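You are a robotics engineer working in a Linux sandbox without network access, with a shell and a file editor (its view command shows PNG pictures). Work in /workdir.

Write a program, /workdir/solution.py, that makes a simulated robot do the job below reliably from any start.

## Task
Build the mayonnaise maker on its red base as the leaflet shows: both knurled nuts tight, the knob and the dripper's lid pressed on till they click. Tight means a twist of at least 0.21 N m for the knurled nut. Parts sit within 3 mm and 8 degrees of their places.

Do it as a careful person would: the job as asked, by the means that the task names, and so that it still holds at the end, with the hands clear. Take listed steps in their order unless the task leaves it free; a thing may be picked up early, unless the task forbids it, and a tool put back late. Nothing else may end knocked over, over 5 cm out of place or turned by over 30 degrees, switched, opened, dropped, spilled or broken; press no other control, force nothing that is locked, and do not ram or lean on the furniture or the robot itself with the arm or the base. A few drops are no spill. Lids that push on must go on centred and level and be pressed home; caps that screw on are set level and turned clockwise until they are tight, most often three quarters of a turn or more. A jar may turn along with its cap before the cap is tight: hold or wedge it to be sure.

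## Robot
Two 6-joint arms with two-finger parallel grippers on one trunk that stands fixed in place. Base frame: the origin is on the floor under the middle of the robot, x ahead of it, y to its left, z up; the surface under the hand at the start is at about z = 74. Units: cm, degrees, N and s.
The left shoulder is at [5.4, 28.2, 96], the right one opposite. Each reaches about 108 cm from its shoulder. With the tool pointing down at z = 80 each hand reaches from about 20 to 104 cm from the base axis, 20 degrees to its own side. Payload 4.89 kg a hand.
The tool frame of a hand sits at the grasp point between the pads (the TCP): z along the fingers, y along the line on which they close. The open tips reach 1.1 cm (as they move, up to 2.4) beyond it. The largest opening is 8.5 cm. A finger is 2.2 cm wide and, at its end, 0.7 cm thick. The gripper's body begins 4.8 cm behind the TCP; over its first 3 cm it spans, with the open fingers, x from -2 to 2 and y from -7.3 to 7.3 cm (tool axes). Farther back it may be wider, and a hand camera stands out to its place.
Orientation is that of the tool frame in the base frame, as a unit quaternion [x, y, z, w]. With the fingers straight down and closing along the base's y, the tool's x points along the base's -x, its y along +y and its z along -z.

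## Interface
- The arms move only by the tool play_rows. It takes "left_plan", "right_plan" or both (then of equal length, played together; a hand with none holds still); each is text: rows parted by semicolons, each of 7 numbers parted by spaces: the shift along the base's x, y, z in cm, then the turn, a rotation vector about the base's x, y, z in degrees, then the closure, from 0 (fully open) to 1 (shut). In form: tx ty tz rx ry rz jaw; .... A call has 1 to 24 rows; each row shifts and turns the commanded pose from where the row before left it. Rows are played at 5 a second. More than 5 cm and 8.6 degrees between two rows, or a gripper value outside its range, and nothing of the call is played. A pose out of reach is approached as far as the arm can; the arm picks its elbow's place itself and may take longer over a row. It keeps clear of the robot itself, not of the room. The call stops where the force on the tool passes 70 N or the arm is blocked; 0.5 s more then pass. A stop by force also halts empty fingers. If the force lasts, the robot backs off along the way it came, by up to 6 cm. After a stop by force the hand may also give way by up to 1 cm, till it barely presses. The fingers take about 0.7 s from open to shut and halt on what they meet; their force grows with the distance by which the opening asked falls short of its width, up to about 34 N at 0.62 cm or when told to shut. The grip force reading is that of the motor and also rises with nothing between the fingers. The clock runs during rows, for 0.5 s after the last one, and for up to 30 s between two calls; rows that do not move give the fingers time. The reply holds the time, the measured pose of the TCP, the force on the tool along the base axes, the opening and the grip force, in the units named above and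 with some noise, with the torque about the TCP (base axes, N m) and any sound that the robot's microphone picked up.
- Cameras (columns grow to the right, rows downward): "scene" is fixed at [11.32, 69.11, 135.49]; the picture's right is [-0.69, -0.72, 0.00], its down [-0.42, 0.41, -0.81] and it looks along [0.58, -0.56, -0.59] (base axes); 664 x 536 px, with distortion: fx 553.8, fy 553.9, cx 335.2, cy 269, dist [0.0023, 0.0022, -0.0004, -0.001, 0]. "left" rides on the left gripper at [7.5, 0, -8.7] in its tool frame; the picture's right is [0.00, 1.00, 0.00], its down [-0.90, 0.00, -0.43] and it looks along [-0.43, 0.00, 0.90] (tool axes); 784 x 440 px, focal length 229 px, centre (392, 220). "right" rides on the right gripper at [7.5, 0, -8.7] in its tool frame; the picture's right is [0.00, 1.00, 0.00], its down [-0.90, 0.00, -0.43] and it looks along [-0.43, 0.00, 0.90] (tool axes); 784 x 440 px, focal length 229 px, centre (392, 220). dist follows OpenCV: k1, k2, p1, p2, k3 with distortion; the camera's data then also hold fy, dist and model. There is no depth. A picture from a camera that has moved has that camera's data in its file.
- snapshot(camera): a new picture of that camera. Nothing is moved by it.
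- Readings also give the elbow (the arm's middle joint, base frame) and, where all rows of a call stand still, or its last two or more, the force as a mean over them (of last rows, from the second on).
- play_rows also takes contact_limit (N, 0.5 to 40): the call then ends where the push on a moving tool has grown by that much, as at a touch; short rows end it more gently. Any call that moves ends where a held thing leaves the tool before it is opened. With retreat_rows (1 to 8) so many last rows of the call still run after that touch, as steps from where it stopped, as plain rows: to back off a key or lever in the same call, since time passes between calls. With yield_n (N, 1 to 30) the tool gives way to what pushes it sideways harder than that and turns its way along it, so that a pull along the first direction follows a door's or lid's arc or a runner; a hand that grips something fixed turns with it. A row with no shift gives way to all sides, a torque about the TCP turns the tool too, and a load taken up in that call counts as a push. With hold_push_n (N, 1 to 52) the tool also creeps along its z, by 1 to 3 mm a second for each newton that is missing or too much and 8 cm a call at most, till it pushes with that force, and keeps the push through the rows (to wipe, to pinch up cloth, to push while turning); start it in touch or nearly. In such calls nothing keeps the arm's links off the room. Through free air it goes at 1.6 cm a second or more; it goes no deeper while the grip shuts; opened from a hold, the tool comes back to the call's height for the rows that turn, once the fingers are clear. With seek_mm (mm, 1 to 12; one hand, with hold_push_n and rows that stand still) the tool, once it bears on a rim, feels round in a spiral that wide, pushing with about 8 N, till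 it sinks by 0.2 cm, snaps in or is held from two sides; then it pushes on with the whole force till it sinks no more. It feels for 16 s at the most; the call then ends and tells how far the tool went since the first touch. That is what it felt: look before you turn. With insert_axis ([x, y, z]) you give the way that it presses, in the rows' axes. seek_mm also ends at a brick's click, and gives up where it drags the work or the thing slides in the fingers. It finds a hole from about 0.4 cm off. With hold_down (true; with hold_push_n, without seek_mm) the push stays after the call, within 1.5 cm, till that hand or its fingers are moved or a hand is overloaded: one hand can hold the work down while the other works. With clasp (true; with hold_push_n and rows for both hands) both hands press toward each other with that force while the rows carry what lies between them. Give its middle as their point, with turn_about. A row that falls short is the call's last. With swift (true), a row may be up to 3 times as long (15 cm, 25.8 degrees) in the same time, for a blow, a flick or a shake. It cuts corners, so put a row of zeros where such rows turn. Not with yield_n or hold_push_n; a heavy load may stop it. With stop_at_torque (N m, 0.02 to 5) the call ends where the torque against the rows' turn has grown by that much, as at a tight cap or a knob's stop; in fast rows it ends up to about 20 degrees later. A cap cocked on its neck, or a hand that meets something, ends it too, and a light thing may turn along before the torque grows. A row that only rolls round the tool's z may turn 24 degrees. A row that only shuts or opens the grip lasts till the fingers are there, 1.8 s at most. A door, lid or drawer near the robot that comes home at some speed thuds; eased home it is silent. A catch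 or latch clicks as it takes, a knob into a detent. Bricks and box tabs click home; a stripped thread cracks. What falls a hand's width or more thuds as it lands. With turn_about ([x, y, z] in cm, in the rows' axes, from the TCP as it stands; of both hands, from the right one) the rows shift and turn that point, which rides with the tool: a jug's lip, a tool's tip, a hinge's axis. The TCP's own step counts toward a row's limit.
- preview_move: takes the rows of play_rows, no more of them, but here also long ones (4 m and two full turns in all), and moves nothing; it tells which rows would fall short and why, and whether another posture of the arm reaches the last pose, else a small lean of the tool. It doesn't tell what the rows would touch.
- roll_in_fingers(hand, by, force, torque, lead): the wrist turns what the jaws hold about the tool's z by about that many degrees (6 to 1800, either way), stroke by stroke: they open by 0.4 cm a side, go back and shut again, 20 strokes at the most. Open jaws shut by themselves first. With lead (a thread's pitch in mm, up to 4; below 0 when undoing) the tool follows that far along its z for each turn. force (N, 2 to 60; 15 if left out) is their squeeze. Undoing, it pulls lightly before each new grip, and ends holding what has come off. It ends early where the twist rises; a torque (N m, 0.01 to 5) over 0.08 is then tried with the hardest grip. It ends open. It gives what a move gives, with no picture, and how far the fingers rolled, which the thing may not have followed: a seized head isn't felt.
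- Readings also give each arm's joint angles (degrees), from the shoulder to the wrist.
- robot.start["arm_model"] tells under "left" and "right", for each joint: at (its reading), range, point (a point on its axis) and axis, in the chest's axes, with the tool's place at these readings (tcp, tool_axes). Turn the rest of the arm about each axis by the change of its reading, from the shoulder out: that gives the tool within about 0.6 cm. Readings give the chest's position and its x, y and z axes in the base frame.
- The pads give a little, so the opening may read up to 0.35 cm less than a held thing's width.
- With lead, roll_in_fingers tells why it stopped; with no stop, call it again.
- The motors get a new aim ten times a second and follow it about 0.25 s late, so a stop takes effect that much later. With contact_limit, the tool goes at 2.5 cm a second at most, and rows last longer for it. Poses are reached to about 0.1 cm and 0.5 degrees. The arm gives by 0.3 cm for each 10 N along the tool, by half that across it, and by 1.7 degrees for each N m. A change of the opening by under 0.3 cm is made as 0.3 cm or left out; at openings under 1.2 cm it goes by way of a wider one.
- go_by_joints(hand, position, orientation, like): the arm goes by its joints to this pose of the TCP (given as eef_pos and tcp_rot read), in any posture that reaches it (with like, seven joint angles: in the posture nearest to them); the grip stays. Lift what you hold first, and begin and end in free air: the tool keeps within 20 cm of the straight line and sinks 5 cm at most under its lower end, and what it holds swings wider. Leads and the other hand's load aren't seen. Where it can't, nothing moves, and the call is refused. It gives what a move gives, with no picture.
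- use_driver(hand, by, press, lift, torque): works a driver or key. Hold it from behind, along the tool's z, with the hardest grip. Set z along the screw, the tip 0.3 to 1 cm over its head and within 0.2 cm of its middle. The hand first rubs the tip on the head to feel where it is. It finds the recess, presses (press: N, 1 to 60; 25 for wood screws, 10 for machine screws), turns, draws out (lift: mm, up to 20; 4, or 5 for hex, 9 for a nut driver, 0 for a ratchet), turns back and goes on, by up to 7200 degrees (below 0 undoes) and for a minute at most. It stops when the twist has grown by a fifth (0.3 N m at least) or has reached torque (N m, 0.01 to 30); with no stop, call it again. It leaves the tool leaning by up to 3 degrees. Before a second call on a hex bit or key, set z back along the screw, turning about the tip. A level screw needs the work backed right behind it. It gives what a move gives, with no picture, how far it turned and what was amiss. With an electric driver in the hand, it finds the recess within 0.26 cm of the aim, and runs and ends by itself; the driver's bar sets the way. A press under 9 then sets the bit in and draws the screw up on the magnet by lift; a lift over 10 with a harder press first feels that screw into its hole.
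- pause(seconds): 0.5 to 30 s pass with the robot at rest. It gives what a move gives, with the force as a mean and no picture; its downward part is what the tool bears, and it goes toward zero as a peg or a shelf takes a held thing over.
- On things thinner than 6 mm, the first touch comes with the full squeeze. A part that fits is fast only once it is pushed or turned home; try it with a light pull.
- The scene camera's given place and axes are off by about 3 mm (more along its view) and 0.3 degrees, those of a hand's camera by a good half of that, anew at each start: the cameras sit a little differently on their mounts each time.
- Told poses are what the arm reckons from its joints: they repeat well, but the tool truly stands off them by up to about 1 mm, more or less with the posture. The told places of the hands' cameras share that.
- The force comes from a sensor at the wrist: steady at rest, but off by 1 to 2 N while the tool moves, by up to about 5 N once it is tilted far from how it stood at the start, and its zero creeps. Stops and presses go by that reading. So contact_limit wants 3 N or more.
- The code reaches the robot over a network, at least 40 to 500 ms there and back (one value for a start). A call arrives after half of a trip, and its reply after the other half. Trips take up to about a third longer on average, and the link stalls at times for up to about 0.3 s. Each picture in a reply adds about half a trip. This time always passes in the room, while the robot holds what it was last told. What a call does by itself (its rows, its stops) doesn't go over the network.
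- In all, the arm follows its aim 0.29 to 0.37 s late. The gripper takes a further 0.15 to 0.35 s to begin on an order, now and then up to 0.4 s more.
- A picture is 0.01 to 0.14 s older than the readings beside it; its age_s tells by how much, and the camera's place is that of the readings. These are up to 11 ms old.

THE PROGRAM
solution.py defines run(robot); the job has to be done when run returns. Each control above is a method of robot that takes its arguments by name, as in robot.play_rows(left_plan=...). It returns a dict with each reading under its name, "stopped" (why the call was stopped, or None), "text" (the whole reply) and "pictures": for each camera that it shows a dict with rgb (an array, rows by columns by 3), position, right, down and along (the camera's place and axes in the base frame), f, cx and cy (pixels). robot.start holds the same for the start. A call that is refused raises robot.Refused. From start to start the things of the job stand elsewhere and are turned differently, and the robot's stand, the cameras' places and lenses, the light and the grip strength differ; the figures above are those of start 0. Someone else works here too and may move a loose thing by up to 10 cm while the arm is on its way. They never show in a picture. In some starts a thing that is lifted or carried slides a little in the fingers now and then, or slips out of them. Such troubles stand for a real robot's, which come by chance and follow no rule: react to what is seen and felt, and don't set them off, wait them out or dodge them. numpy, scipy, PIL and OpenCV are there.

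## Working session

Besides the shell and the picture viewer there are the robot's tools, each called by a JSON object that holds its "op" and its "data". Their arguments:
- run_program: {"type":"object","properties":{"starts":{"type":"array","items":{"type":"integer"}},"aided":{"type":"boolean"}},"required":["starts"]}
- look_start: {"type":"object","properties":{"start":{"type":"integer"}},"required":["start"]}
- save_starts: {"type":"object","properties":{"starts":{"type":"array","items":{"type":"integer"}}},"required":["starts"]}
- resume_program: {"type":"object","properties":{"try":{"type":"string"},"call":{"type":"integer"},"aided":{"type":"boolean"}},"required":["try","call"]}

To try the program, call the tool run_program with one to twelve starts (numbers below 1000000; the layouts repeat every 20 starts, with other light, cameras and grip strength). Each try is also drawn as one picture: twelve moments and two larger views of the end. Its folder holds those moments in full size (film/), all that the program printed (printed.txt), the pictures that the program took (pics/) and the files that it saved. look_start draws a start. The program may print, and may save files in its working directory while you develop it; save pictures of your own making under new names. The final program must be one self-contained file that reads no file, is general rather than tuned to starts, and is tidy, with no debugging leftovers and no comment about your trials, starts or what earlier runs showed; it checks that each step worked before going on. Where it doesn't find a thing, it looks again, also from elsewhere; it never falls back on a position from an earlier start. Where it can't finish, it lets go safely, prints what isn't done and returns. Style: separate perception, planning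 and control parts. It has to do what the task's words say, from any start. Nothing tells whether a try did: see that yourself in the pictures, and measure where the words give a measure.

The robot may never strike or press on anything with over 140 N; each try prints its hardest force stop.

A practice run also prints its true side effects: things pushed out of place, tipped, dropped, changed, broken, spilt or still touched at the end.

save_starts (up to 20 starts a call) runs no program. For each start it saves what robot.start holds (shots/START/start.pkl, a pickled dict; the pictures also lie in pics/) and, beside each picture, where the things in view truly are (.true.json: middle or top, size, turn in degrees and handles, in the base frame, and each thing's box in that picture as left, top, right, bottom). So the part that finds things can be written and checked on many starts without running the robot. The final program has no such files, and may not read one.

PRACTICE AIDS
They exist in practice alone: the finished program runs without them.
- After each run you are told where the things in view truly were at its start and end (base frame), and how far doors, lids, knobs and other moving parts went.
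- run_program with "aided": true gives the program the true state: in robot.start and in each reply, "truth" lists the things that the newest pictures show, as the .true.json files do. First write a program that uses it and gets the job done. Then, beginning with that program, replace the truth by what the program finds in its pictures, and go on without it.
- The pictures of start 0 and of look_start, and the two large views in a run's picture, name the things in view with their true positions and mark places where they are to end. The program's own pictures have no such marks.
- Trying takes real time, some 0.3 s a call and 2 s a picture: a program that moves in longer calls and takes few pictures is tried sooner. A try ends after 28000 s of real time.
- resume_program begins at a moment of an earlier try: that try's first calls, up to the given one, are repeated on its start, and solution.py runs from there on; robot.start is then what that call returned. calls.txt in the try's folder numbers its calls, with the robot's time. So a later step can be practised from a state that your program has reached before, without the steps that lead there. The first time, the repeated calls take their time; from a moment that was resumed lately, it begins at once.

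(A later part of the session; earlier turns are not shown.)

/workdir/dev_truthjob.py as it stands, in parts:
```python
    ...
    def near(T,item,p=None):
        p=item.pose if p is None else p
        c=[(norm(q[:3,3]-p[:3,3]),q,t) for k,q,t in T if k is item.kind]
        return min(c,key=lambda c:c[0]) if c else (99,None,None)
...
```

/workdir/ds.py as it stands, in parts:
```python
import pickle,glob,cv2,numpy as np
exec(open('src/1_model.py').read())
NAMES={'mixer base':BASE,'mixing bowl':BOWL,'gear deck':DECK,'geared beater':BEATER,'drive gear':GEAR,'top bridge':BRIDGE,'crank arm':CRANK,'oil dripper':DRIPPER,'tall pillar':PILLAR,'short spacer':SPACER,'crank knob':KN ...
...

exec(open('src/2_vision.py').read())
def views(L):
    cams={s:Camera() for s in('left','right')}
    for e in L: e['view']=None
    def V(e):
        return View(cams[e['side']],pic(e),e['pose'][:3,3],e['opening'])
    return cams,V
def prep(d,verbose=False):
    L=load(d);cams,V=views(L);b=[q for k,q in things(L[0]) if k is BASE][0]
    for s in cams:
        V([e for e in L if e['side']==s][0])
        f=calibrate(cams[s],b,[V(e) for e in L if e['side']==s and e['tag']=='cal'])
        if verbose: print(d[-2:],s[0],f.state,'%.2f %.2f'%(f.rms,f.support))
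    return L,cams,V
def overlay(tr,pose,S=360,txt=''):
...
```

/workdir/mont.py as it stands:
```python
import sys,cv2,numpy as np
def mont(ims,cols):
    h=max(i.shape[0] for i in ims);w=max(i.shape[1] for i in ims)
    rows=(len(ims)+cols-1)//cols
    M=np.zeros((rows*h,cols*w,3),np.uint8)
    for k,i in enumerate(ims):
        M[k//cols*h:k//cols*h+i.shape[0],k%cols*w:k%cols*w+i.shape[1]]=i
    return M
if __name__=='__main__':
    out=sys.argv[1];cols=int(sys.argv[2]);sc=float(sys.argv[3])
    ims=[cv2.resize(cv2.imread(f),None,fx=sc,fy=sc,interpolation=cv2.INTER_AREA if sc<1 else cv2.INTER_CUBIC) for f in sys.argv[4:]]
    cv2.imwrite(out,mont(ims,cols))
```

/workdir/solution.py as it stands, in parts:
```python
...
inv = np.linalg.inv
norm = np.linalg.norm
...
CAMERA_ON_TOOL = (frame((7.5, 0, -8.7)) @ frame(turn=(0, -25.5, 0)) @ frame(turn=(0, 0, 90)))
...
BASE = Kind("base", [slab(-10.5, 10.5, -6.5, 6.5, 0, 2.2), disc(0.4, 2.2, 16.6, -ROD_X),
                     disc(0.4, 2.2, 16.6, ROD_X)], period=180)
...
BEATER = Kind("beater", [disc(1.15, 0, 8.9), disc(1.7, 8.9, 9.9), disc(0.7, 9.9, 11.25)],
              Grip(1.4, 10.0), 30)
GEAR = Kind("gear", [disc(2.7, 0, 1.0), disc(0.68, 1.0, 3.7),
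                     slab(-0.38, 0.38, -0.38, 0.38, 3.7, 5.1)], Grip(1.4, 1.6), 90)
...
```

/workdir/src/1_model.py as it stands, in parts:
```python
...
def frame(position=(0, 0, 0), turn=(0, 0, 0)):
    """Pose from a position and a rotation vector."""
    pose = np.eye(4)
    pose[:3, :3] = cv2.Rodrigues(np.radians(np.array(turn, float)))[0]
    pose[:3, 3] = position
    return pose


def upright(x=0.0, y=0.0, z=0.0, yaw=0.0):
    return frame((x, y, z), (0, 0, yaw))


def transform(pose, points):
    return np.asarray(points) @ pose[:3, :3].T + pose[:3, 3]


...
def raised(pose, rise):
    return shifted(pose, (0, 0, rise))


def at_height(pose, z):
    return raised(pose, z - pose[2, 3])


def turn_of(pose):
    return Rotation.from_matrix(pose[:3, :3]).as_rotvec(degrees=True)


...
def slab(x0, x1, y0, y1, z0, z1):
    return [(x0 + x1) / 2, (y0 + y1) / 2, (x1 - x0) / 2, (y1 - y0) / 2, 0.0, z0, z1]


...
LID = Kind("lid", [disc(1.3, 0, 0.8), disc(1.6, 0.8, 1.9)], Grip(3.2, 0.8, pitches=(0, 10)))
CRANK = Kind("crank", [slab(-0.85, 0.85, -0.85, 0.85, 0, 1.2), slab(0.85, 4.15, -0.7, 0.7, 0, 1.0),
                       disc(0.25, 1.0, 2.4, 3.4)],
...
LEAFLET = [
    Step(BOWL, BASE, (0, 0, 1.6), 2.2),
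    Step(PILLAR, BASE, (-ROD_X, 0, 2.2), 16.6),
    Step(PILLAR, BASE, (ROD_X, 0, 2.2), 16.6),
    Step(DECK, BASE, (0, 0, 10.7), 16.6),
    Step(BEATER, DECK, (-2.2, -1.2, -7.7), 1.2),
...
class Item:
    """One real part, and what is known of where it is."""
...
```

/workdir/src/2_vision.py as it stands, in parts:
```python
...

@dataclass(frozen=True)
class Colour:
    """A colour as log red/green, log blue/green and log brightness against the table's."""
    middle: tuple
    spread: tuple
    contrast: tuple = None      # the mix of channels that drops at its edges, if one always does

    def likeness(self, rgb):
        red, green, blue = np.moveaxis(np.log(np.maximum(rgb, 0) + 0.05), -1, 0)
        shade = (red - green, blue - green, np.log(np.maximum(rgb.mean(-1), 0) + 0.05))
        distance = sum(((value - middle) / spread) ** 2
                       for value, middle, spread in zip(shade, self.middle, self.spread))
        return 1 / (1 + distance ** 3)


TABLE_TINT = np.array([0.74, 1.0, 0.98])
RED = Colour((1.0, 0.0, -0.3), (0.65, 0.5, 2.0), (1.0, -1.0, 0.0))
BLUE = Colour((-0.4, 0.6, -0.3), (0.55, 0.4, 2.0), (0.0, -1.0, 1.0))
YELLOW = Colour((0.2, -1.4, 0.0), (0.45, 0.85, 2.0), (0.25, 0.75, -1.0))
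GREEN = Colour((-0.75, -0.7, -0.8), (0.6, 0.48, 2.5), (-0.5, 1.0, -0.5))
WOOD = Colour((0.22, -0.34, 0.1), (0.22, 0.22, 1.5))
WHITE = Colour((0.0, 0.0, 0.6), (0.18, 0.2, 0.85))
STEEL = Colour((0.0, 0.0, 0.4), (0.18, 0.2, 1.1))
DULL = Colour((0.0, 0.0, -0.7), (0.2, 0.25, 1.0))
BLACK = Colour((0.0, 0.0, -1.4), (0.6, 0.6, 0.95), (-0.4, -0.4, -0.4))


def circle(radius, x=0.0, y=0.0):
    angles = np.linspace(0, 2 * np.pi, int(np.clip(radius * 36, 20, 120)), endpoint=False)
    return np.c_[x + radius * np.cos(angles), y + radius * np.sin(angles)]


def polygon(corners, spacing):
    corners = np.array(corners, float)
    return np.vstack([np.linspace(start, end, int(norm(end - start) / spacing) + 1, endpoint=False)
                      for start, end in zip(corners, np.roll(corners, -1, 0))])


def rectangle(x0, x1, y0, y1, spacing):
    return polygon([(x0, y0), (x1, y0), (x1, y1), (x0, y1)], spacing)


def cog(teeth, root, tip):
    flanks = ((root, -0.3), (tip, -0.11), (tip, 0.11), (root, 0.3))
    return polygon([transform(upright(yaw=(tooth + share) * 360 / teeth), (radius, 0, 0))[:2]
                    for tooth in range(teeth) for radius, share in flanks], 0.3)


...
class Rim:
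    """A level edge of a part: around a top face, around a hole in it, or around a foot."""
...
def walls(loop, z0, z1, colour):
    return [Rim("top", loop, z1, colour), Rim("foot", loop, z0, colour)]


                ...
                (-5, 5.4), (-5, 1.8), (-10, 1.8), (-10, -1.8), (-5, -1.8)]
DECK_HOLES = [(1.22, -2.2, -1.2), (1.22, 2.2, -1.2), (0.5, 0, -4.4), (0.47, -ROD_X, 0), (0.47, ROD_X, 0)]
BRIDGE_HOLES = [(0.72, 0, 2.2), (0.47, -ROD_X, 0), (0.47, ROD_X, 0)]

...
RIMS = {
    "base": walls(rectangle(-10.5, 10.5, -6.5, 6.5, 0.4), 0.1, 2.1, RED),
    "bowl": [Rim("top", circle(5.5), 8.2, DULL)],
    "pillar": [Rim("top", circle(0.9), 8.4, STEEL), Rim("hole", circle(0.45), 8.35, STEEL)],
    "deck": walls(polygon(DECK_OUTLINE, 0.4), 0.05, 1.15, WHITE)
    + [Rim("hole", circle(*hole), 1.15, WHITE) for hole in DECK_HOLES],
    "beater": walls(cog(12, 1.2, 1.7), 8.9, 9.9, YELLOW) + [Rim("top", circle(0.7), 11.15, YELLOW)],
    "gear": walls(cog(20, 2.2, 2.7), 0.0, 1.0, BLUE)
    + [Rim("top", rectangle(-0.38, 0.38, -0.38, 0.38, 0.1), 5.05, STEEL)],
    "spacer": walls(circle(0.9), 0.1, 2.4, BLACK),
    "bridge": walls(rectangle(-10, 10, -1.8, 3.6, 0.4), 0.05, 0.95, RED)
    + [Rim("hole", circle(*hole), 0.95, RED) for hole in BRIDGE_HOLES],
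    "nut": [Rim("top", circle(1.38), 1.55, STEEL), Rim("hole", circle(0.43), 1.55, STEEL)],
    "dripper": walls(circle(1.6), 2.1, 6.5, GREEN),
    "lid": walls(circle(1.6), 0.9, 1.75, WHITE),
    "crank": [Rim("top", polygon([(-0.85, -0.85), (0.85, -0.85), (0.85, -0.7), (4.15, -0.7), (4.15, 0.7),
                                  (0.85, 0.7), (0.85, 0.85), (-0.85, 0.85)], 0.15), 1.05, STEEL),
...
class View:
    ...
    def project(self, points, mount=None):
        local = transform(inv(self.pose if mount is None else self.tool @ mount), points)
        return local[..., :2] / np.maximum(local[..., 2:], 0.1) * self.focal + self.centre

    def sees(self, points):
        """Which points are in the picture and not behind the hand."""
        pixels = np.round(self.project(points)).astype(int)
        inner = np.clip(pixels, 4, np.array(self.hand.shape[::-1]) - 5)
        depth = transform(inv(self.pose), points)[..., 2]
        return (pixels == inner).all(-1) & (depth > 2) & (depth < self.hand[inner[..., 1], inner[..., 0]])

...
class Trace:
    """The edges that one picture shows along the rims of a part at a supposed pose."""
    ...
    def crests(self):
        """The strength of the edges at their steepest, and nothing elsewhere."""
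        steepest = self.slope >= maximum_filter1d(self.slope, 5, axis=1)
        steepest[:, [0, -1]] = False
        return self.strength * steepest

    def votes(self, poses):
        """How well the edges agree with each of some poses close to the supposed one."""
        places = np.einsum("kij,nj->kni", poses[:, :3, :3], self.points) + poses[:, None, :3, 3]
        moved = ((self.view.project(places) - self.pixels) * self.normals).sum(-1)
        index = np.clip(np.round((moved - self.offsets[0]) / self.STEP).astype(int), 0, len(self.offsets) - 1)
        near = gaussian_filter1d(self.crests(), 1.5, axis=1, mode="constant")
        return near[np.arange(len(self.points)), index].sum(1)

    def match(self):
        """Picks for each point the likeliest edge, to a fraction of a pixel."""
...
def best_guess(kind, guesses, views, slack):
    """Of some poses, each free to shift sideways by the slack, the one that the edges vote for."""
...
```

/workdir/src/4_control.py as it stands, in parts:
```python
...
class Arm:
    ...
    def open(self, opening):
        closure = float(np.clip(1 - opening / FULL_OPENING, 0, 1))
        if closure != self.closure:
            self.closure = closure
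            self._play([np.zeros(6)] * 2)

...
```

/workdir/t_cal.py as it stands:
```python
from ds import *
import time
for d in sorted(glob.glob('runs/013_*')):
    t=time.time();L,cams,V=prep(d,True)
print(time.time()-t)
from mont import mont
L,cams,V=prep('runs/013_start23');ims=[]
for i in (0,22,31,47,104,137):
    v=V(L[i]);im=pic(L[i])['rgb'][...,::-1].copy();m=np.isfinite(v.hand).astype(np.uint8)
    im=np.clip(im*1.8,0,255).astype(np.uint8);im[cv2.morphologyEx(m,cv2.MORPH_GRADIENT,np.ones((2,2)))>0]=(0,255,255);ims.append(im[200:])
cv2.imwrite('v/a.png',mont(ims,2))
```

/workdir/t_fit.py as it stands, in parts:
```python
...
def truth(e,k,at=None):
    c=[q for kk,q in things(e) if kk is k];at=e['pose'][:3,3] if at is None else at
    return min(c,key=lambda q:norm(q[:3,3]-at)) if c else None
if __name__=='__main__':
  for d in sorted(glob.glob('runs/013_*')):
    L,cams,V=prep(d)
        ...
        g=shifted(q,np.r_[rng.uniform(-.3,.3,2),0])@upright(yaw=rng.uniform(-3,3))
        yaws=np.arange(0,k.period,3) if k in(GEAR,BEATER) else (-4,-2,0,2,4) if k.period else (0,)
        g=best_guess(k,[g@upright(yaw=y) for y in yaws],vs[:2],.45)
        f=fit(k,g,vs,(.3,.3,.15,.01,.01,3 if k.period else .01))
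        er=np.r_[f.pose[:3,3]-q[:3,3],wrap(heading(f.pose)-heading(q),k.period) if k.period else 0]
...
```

View /workdir/v/a.png

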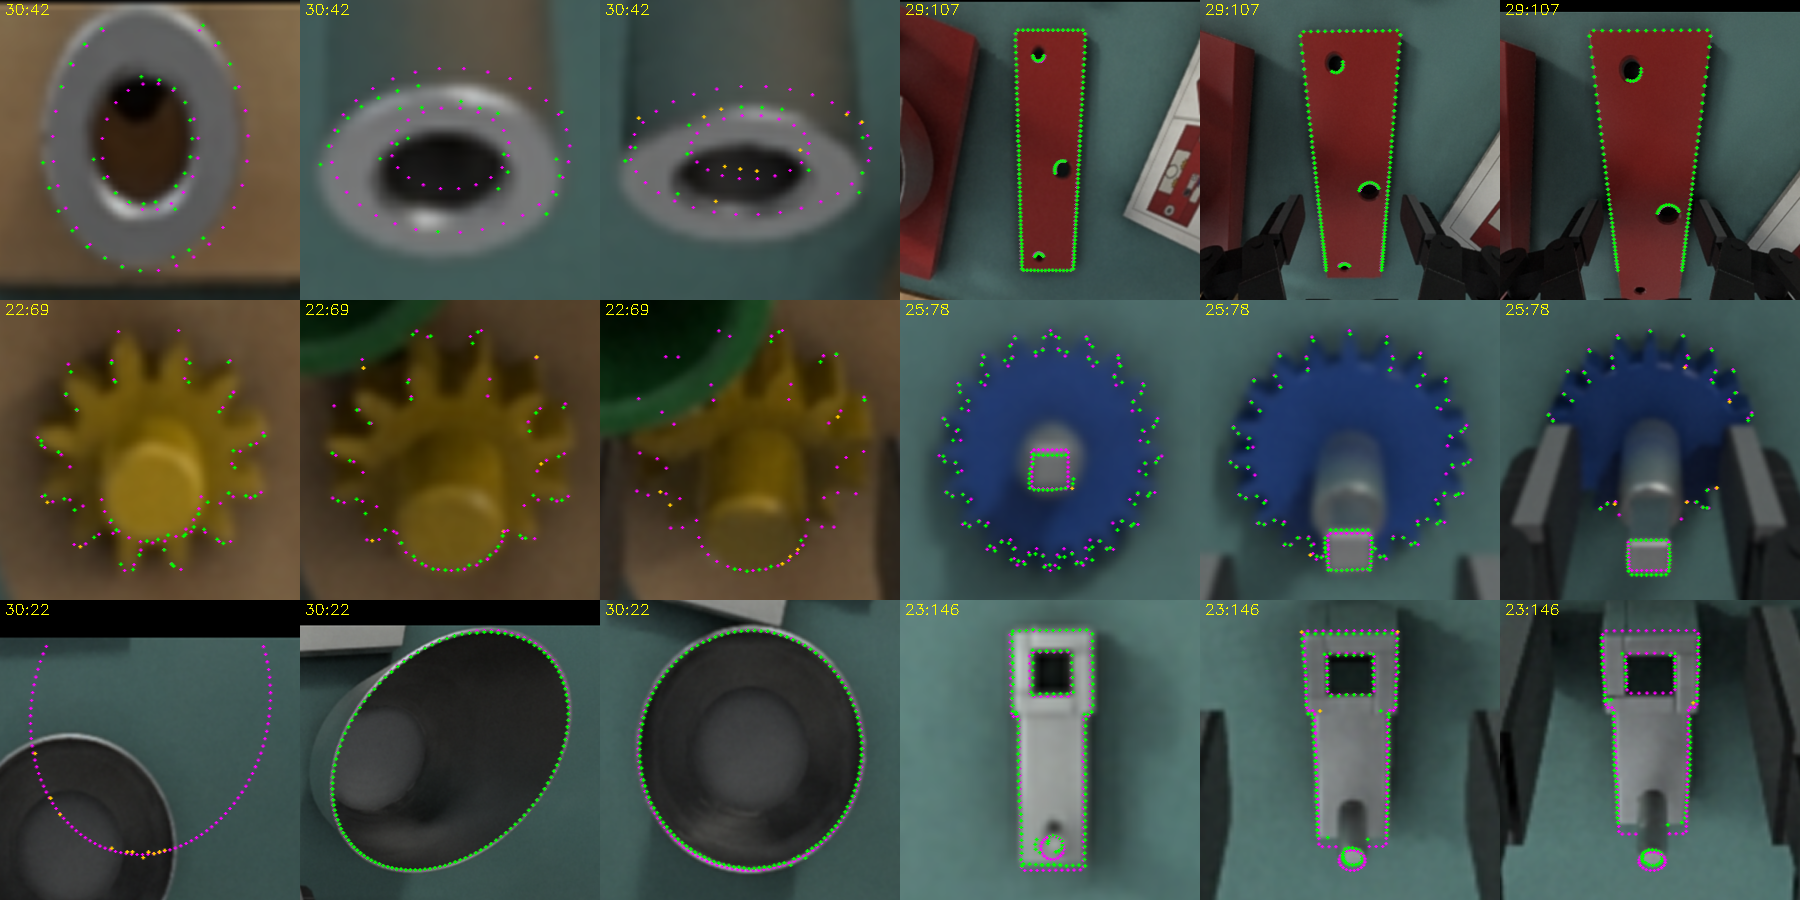

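```bash
cd /workdir && python3 - <<'E'
s=open('src/2_vision.py').read()
a=s.index('@dataclass\nclass Fit:');s=s[:a]+'''@dataclass
class Fit:
    pose: np.ndarray
    support: float              # the share of the visible rims that edges bear out


EDGE_NOISE = 0.5
SCATTER = np.vstack([np.zeros(6), np.random.default_rng(0).uniform(-2, 2, (1500, 6))])


def scattered(pose, spread):
    """Many poses around one, within twice the spreads of its own shifts and turns."""
    changes = np.tile(np.eye(4), (len(SCATTER), 1, 1))
    changes[:, :3, 3] = SCATTER[:, :3] * spread[:3]
    changes[:, :3, :3] = Rotation.from_rotvec(SCATTER[:, 3:] * spread[3:], degrees=True).as_matrix()
    return pose @ changes


def vote(kind, guess, views, spread):
    """The pose around a guess that most edges agree with, and their share."""
    poses = scattered(guess, spread)
    votes, count = -0.02 * (SCATTER ** 2 * (spread > 0.02)).sum(1), 20
    for view in views:
        ends = np.einsum("kij,nj->kni", poses[:60, :3, :3], RIMS[kind.name][0].points[::8]) + poses[:60, None, :3, 3]
        strays = norm(view.project(ends) - view.project(ends[0]), axis=-1)[:, view.sees(ends[0])]
        reach = min(strays.max(initial=0.0), 30.0) + 2
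        trace = Trace(view, kind, guess, reach)
        votes, count = votes + trace.votes(poses, 0.5 + reach / 12), count + len(trace.points)
    return poses[votes.argmax()], votes.max() / count


def settle(traces, misses, state):
    """Least squares that stray edges do not pull on; the state is in units of its spreads."""
    weight = np.concatenate([trace.weight for trace in traces])

    def costs(state):
        scaled = misses(state) / EDGE_NOISE
        return np.r_[np.sign(scaled) * np.sqrt(weight * np.log1p(scaled ** 2)), state]

    state = least_squares(costs, state, method="lm", max_nfev=120).x
    return state, (weight * (np.abs(misses(state)) < 0.9)).sum() / max(len(weight), 15)


def fit(kind, guesses, views, spread, blockers=()):
    """Moves the best of some guesses onto the edges in some views."""
    spread = np.array(spread, float)
    prior, (pose, _) = max(((guess, vote(kind, guess, views, spread)) for guess in guesses),
                           key=lambda result: result[1][1])
    change = inv(prior) @ vote(kind, pose, views, spread / 3)[0]
    state = np.r_[change[:3, 3] / spread[:3], turn_of(change) / spread[3:], 0.0]

    def pose_of(state):
        return prior @ frame(*(state[:6] * spread).reshape(2, 3))

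    def misses(state):
        return np.concatenate([trace.misses(pose_of(state)) for trace in traces]) - 0.25 * state[6]

    for reach in (3, 2, 2):
        pose = pose_of(state)
        traces = [Trace(view, kind, pose, reach, [Item(kind, pose), *blockers]).match() for view in views]
        state, support = settle(traces, misses, state)
    result = Fit(pose_of(state), support)
    result.traces, result.swell = traces, 0.25 * state[6]
    return result


def calibrate(camera, base, views):
    """Finds how a camera sits on its tool, and with it the base, from views of the base."""
    spread = np.array([0.15, 0.15, 0.25, 0.2, 0.2, 0.2, 1.0, 1.0, 0.05, 2.0, 0.3])

    def poses(state):
        values = state * spread
        return frame(values[:3]) @ CAMERA_ON_TOOL @ frame(turn=values[3:6]), base @ upright(*values[6:10])

    def misses(state):
        mount, pose = poses(state)
        return np.concatenate([trace.misses(pose, mount) for trace in traces]) - state[10] * spread[10]

    state = np.zeros(len(spread))
    for reach in (8, 4, 2):
        camera.mount, pose = poses(state)
        traces = [Trace(view, BASE, pose, reach, [Item(BASE, pose)]).match() for view in views]
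        state, support = settle(traces, misses, state)
    camera.mount, pose = poses(state)
    result = Fit(pose, support)
    result.state = state * spread
    result.rms = 1.48 * np.median(np.abs(misses(state)))
    return result
'''
s=s.replace('''    def votes(self, poses):''','''    def votes(self, poses, blur):''')
s=s.replace('''gaussian_filter1d(self.crests(), 1.5, axis=1, mode="constant")''','''gaussian_filter1d(self.crests(), blur / self.STEP, axis=1, mode="constant") * 5 * blur''')
s=s.replace('''        places = np.einsum("kij,nj->kni", poses[:, :3, :3], self.points) + poses[:, None, :3, 3]
''','''        places = self.points @ poses[:, :3, :3].transpose(0, 2, 1) + poses[:, None, :3, 3]
''')
s=s.replace("return near[np.arange(len(self.points)), index].sum(1)","return np.minimum(near, 1)[np.arange(len(self.points)), index].sum(1)")
open('src/2_vision.py','w').write(s)
s=open('t_fit.py').read()
s=s.replace('''        yaws=np.arange(0,k.period,3) if k in(GEAR,BEATER) else (-4,-2,0,2,4) if k.period else (0,)
        g=best_guess(k,[g@upright(yaw=y) for y in yaws],vs[:2],.45)
        f=fit(k,g,vs,(.3,.3,.15,.01,.01,3 if k.period else .01))''','''        yaws=np.arange(0,k.period,6) if k in(GEAR,BEATER) else (0,)
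        f=fit(k,[g@upright(yaw=y) for y in yaws],vs[:1],(.25,.25,.05,.01,.01,2 if k.period else .01))
        f=fit(k,[f.pose],vs,(.1,.1,.15,.01,.01,1 if k.period else .01));Z[d[-2:],e['side']].append(round(f.pose[2,3]-q[2,3],2))''')
s=s.replace("R=coll","Z=collections.defaultdict(list);R=coll")+"  for k,v in Z.items(): print(k,np.array(v))\n"
open('t_fit.py','w').write(s)
E
python3 t_cal.py | cut -c1-100 | awk 'NR%2==0'; python3 t_fit.py
```

```text
21 r [-0.13 -0.14  0.19  0.03 -0.    0.   -0.06 -0.03 -0.01  0.39  0.25] 0.15 0.98
22 r [ 0.13 -0.05 -0.07 -0.17 -0.16  0.02 -0.03 -0.05 -0.1   0.2   0.3 ] 0.16 0.98
23 r [ 0.1   0.11 -0.09 -0.24 -0.17 -0.04 -0.11  0.01 -0.   -0.02  0.29] 0.19 0.98
24 r [-0.07  0.29  0.11 -0.1   0.21 -0.19  0.01 -0.15 -0.03 -0.17  0.25] 0.16 0.98
25 r [-0.15  0.07  0.09 -0.22  0.   -0.17 -0.03 -0.04 -0.02  0.22  0.47] 0.15 0.98
26 r [ 0.12 -0.1  -0.26  0.01 -0.06 -0.23  0.11 -0.01  0.04  0.29  0.23] 0.18 0.98
27 r [-0.04 -0.04 -0.23 -0.15  0.04  0.16 -0.01 -0.07  0.07  0.57  0.24] 0.15 0.98
28 r [-0.06 -0.14  0.19 -0.01  0.16 -0.12  0.   -0.01 -0.09 -0.5   0.32] 0.18 0.98
29 r [ 0.16  0.01 -0.21 -0.27  0.05  0.11  0.05 -0.03 -0.    0.16  0.41] 0.14 0.98
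30 r [-0.36 -0.29  0.16 -0.13  0.04 -0.02  0.07  0.1   0.12  0.05  0.34] 0.15 0.98
31 r [-0.11  0.17 -0.08 -0.12 -0.05  0.13 -0.07 -0.04  0.1  -0.03  0.35] 0.18 0.97
32 r [ 0.12  0.08 -0.27  0.07  0.14  0.1   0.    0.05 -0.02 -0.12  0.4 ] 0.17 0.98Traceback (most recent call last):
  File "/workdir/t_fit.py", line 26, in <module>
    if ok.any(): RR[k.name,j].append((np.median(m[ok]),np.median((m*dist)[ok]),np.std(m[ok]),ok.sum()/s.sum()))
                 ^^
NameError: name 'RR' is not defined. Did you mean: 'R'?
```

```bash
cd /workdir && sed -i 's/;RZ=collections.defaultdict(list);R=coll/;RR=coll/' t_fit.py && grep -n "RR=" t_fit.py; python3 t_fit.py
```

```text
3:Z=collections.defaultdict(list);R=collections.defaultdict(list);RR=collections.defaultdict(list);rng=np.random.default_rng(0)
25 78 gear [ -0.03  -0.    -0.01 -17.6 ] 0.6191628815297355
bowl     12 mean [-0.01 -0.02  0.07  0.    0.93 -0.72  0.12] sd [0.04 0.02 0.04 0.   0.01]
      rim 0 top [-0.71 -0.05  0.31  0.96]
pillar   23 mean [-0.07 -0.    0.14  0.    0.85  0.12  0.09] sd [0.06 0.05 0.07 0.   0.04]
      rim 0 top [0.06 0.01 0.49 0.98]
      rim 1 hole [0.15 0.01 0.38 1.  ]
deck     8 mean [ 0.    0.01  0.06 -0.26  0.93  0.03  0.22] sd [0.03 0.04 0.03 0.49 0.02]
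      rim 0 top [0.11 0.01 0.29 1.  ]
      rim 2 hole [-0.28 -0.01  0.22  0.95]
      rim 3 hole [-0.18 -0.01  0.25  1.  ]
      rim 4 hole [-0.74 -0.04  0.23  0.87]
      rim 5 hole [-0.22 -0.01  0.37  0.98]
      rim 6 hole [-0.2  -0.01  0.28  1.  ]
beater   10 mean [ 0.    0.02  0.03  0.29  0.69 -0.15  0.15] sd [0.07 0.04 0.05 0.26 0.05]
      rim 0 top [-0.2  -0.01  0.49  0.81]
      rim 1 foot [-0.36 -0.03  0.29  0.93]
      rim 2 top [-0.32 -0.02  0.43  0.94]
gear     5 mean [ 0.03  0.01 -0.01 -3.52  0.79  0.08  0.37] sd [0.05 0.05 0.05 7.05 0.1 ]
      rim 0 top [-0.    0.    0.38  0.96]
      rim 2 top [0.25 0.02 0.53 0.91]
      rim 1 foot [-0.36 -0.03  0.26  0.96]
spacer   10 mean [ 0.01 -0.01  0.02  0.    0.89 -0.09  0.07] sd [0.05 0.04 0.05 0.   0.04]
      rim 0 top [-0.04 -0.01  0.27  0.98]
      rim 1 foot [-0.12 -0.02  0.27  1.  ]
bridge   2 mean [-0.03  0.02 -0.02 -0.09  0.94  0.05  0.17] sd [0.04 0.01 0.01 0.28 0.03]
      rim 0 top [0.09 0.01 0.28 1.  ]
      rim 2 hole [-0.45 -0.03  0.27  0.97]
      rim 3 hole [0.07 0.01 0.27 1.  ]
      rim 4 hole [0.3  0.03 0.22 1.  ]
nut      2 mean [-0.02 -0.03  0.02  0.    0.87 -0.03  0.1 ] sd [0.02 0.01 0.01 0.   0.01]
      rim 0 top [-0.06 -0.01  0.46  0.96]
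      rim 1 hole [0.04 0.01 0.39 1.  ]
dripper  2 mean [-0.01  0.02  0.12  0.    0.79 -0.37  0.08] sd [0.02 0.01 0.   0.   0.02]
      rim 0 top [-0.39 -0.02  0.31  0.97]
      rim 1 foot [-0.38 -0.03  0.18  0.96]
lid      2 mean [-0.05 -0.01  0.    0.    0.86 -0.06  0.08] sd [0.06 0.03 0.01 0.   0.  ]
      rim 0 top [-0.04 -0.01  0.42  0.94]
      rim 1 foot [-0.03 -0.01  0.18  0.97]
crank    2 mean [-0.03 -0.    0.26  0.02  0.78  0.15  0.17] sd [0.04 0.04 0.01 0.26 0.  ]
      rim 0 top [0.17 0.01 0.34 0.92]
      rim 1 hole [0.14 0.01 0.26 1.  ]
      rim 2 top [0.51 0.03 0.61 0.52]
knob     1 mean [ 0.08  0.15 -0.11  0.    0.87 -0.19  0.07] sd [0. 0. 0. 0. 0.]
      rim 0 top [-0.17 -0.01  0.33  0.93]
      rim 1 foot [-0.24 -0.02  0.2   1.  ]
('21', 'left') [0.09 0.07]
('21', 'right') [0.15 0.15]
('22', 'left') [0.08 0.06 0.05]
('22', 'right') [ 0.09  0.01 -0.08 -0.03 -0.06 -0.01]
('23', 'left') [ 0.01  0.01 -0.04 -0.04  0.01  0.01  0.28]
('23', 'right') [ 0.12  0.13  0.04  0.08 -0.09  0.03  0.12 -0.11]
('24', 'left') [0.08 0.1 ]
('24', 'right') [0.06 0.06]
('25', 'left') [0.09 0.06 0.11]
('25', 'right') [ 0.13  0.06  0.02  0.05 -0.01  0.05]
('26', 'left') [0.16 0.2 ]
('26', 'right') [0.15]
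('27', 'left') [0.12]
('27', 'right') [0.18]
('28', 'left') [0.05]
('28', 'right') [0.02 0.06]
('29', 'left') [ 0.05  0.05 -0.01  0.03 -0.01  0.04 -0.01  0.25]
('29', 'right') [ 0.15  0.14  0.08  0.06 -0.01  0.13]
('30', 'left') [0.09]
('30', 'right') [0.26 0.27]
('31', 'left') [0.05 0.05]
('31', 'right') [0.26 0.22]
('32', 'left') [0.04 0.06 0.02 0.02]
('32', 'right') [0.16 0.13 0.08 0.02 0.06]
```

```bash
cd /workdir && python3 - <<'E'
s=open('src/2_vision.py').read()
a=s.index('    "crank": [Rim');b=s.index('    "knob":')
s=s[:a]+'''    "crank": [Rim("top", rectangle(-0.85, 4.1, -0.72, 0.72, 0.15), 1.2, STEEL),
              Rim("hole", rectangle(-0.44, 0.44, -0.44, 0.44, 0.15), 1.4, STEEL),
              Rim("top", rectangle(-0.85, 0.85, -0.85, 0.85, 0.15), 1.4, STEEL),
              Rim("top", circle(0.25, 3.4), 2.35, STEEL)],
'''+s[b:]
s=s.replace('[Rim("top", circle(0.9), 8.4, STEEL), Rim("hole", circle(0.45), 8.35, STEEL)]','[Rim("top", circle(0.9), 8.48, STEEL), Rim("hole", circle(0.45), 8.45, STEEL)]')
open('src/2_vision.py','w').write(s)
s=open('ds.py').read()
s=s.replace("        if verbose: print(d[-2:]","        cams[s].dz=f.state[8];cams[s].base=f.pose\n        if verbose: print(d[-2:]")
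open('ds.py','w').write(s)
E
cat > t_rim.py <<'E'
from t_fit import *
I=collections.defaultdict(list)
for d in sorted(glob.glob('runs/013_*')):
    L,cams,V=prep(d)
    for i,e in enumerate(L):
        if e['tag']!='gripped': continue
        k=LEAFLET[e['step']].kind;E=L[i-3:i];q=truth(E[-1],k)
        if q is None or truth(E[0],k) is None or norm(truth(E[0],k,q[:3,3])-q)>.2: continue
        q=raised(q,cams[e['side']].dz)
        f=fit(k,[q],[V(x) for x in E],(.1,.1,.1,.01,.01,1 if k.period else .01));I[k.name].append((q,f))
for name,inst in I.items():
    n=len(RIMS[name]);rims=RIMS[name]
    outs=[]
    for q,f in inst:
        for tr in f.traces:
            P=np.vstack([r.points for r in rims]);O=np.vstack([r.outward for r in rims]);rid=np.repeat(np.arange(n),[len(r.points) for r in rims])
            tr.out=np.array([O[np.flatnonzero((P==p).all(1)&(rid==j))[0]] for p,j in zip(tr.points,tr.rim)]).reshape(-1,3)
    def res(x):
        dz,dr=x[:n],x[n:2*n];r=[x[:2*n]/.3]
        for m,(q,f) in enumerate(inst):
            y=x[2*n+4*m:2*n+4*m+4];p=at_height(f.pose,q[2,3])@upright(*y);r.append([y[2]/.05])
            for tr in f.traces:
                pts=tr.points+tr.out*dr[tr.rim,None]+np.outer(dz[tr.rim],(0,0,1))
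                s=((tr.found-tr.view.project(transform(p,pts)))*tr.normals).sum(1)/.6
                r.append(.5*np.sign(s)*np.sqrt(tr.weight*np.log1p(s*s)))
        return np.concatenate(r)
    x=least_squares(res,np.zeros(2*n+4*len(inst)),max_nfev=30).x
    print(name,len(inst),' | '.join('%s z %.2f dz %+.2f dr %+.2f'%(r.role,r.z,x[j],x[n+j]) for j,r in enumerate(rims)))
E
python3 t_rim.py
```

```text
bowl 12 top z 8.20 dz +0.08 dr +0.10
pillar 23 top z 8.48 dz +0.05 dr +0.02 | hole z 8.45 dz +0.04 dr +0.00
deck 8 top z 1.15 dz +0.03 dr +0.01 | foot z 0.05 dz -0.00 dr -0.00 | hole z 1.15 dz -0.06 dr -0.01 | hole z 1.15 dz -0.02 dr -0.01 | hole z 1.15 dz -0.04 dr -0.03 | hole z 1.15 dz -0.02 dr -0.01 | hole z 1.15 dz -0.01 dr -0.00
beater 10 top z 9.90 dz +0.00 dr +0.02 | foot z 8.90 dz +0.09 dr -0.03 | top z 11.15 dz +0.16 dr -0.06
gear 5 top z 1.00 dz -0.07 dr +0.01 | foot z 0.00 dz +0.01 dr -0.02 | top z 5.05 dz -0.01 dr +0.02
spacer 10 top z 2.40 dz +0.06 dr +0.00 | foot z 0.10 dz -0.12 dr -0.04
bridge 2 top z 0.95 dz -0.01 dr +0.00 | foot z 0.05 dz +0.00 dr -0.00 | hole z 0.95 dz -0.04 dr -0.03 | hole z 0.95 dz +0.01 dr +0.01 | hole z 0.95 dz +0.02 dr +0.01
nut 2 top z 1.55 dz +0.05 dr -0.01 | hole z 1.55 dz +0.01 dr -0.00
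dripper 2 top z 6.50 dz +0.14 dr -0.01 | foot z 2.10 dz +0.09 dr -0.02
lid 2 top z 1.75 dz +0.04 dr +0.01 | foot z 0.90 dz -0.04 dr +0.00
crank 2 top z 1.20 dz +0.16 dr +0.00 | hole z 1.40 dz +0.01 dr +0.01 | top z 1.40 dz -0.01 dr -0.00 | top z 2.35 dz +0.07 dr -0.05
knob 1 top z 2.95 dz -0.02 dr +0.01 | foot z 0.10 dz -0.09 dr -0.01
```

```bash
cd /workdir && cat > t_side.py <<'E'
from t_fit import *
from mont import mont
k=globals()[sys.argv[1]];ims=[]
for d in sys.argv[2].split(','):
    L,cams,V=prep('runs/013_start'+d);C=[]
    for i,e in enumerate(L):
        q=truth(e,k)
        if q is None: continue
        v=V(e);q=raised(q,cams[e['side']].dz);c=transform(q,(0,0,k.height/2));r=v.pose[:3,3]-c
        if v.sees(c[None])[0] and norm(r[:2])/r[2]>float(sys.argv[3]): C.append((transform(inv(v.pose),c)[2],i,v,q))
    for _,i,v,q in sorted(C,key=lambda c:c[0])[:6]:
        f=fit(k,[q],[v],(.1,.1,.02,.01,.01,1));ims.append(overlay(f.traces[0],f.pose,300,f'{d}:{i} {f.support:.2f}'))
cv2.imwrite('v/a.png',mont(ims,6))
E
rm -f v/a.png; python3 t_side.py CRANK 23,29 .5
```

```text
(no output)
```

View /workdir/v/a.png

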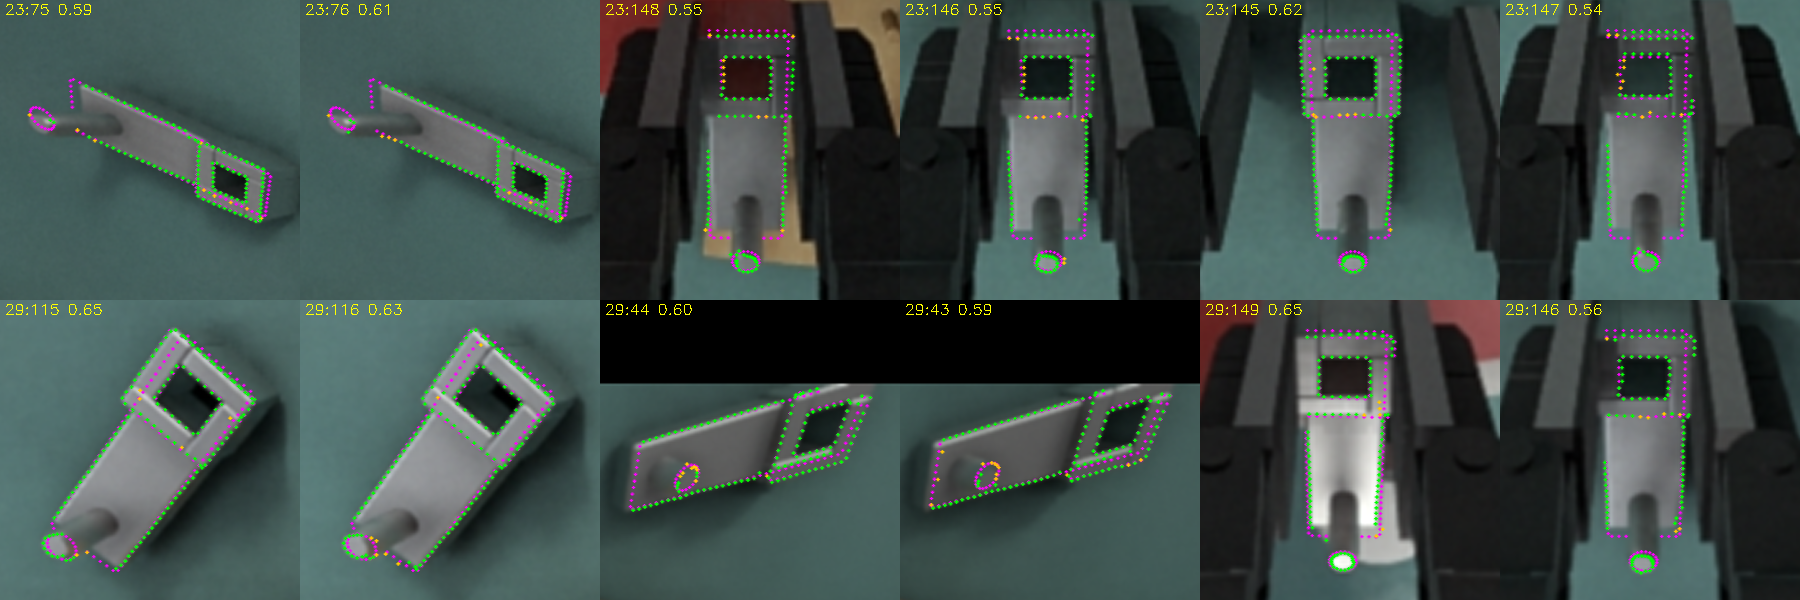

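```bash
cd /workdir && python3 - <<'E'
s=open('src/2_vision.py').read()
a=s.index('    "crank": [Rim');b=s.index('    "knob":')
s=s[:a]+'''    "crank": [Rim("top", rectangle(0.7, 4.15, -0.7, 0.7, 0.15), 1.0, STEEL),
              Rim("top", rectangle(-0.85, 0.85, -0.85, 0.85, 0.15), 1.38, STEEL),
              Rim("hole", rectangle(-0.44, 0.44, -0.44, 0.44, 0.15), 1.38, STEEL),
              Rim("top", circle(0.21, 3.4), 2.4, STEEL)],
'''+s[b:]
s=s.replace('circle(0.9), 8.48','circle(0.91), 8.5').replace('circle(0.45), 8.45','circle(0.45), 8.48')
s=s.replace('circle(5.5), 8.2','circle(5.45), 8.25').replace('circle(0.7), 11.15','circle(0.66), 11.25').replace('circle(1.6), 2.1, 6.5','circle(1.59), 2.15, 6.6')
s=s.replace('circle(0.9), 0.1, 2.4,','circle(0.9), 0.05, 2.45,').replace('circle(1.38), 1.55','circle(1.38), 1.58').replace('circle(0.43), 1.55','circle(0.43), 1.58').replace('(0.5, 0, -4.4)','(0.52, 0, -4.4)')
s=s.replace('(0.72, 0, 2.2)','(0.75, 0, 2.2)').replace('rectangle(-0.38, 0.38, -0.38, 0.38, 0.1)','rectangle(-0.4, 0.4, -0.4, 0.4, 0.07)').replace('walls(cog(20, 2.2, 2.7), 0.0, 1.0','walls(cog(20, 2.2, 2.7), 0.0, 0.95')
open('src/2_vision.py','w').write(s)
s=open('src/1_model.py').read()
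s=s.replace('slab(-0.85, 0.85, -0.85, 0.85, 0, 1.2)','slab(-0.85, 0.85, -0.85, 0.85, 0, 1.4)')
open('src/1_model.py','w').write(s)
E
python3 t_rim.py | grep -E "bowl|crank|gear|pillar"; rm -f v/a.png; python3 t_side.py CRANK 23,29 .5; python3 t_fit.py | grep -A4 -E "^(bowl|crank)"
```

```text
bowl 12 top z 8.25 dz +0.03 dr +0.01
pillar 23 top z 8.50 dz +0.03 dr +0.01 | hole z 8.48 dz +0.01 dr +0.00
gear 5 top z 0.95 dz -0.02 dr +0.02 | foot z 0.00 dz +0.02 dr -0.02 | top z 5.05 dz -0.01 dr +0.00
crank 2 top z 1.00 dz -0.07 dr +0.04 | top z 1.38 dz +0.04 dr -0.00 | hole z 1.38 dz +0.06 dr +0.01 | top z 2.40 dz +0.04 dr -0.01
bowl     12 mean [-0.04 -0.03  0.05  0.    0.94 -0.15  0.12] sd [0.04 0.03 0.04 0.   0.02]
      rim 0 top [-0.13 -0.01  0.3   0.99]
pillar   23 mean [-0.07 -0.    0.02  0.    0.83  0.1   0.09] sd [0.06 0.05 0.07 0.   0.03]
      rim 0 top [0.02 0.   0.5  0.97]
      rim 1 hole [0.17 0.01 0.37 1.  ]
--
crank    2 mean [-0.04  0.02  0.03 -0.05  0.89  0.13  0.19] sd [0.04 0.03 0.02 0.28 0.  ]
      rim 0 top [0.43 0.04 0.44 0.99]
      rim 1 top [-0.03 -0.01  0.24  0.94]
      rim 2 hole [0.15 0.01 0.17 1.  ]
      rim 3 top [-0.06 -0.01  0.33  0.95]
```

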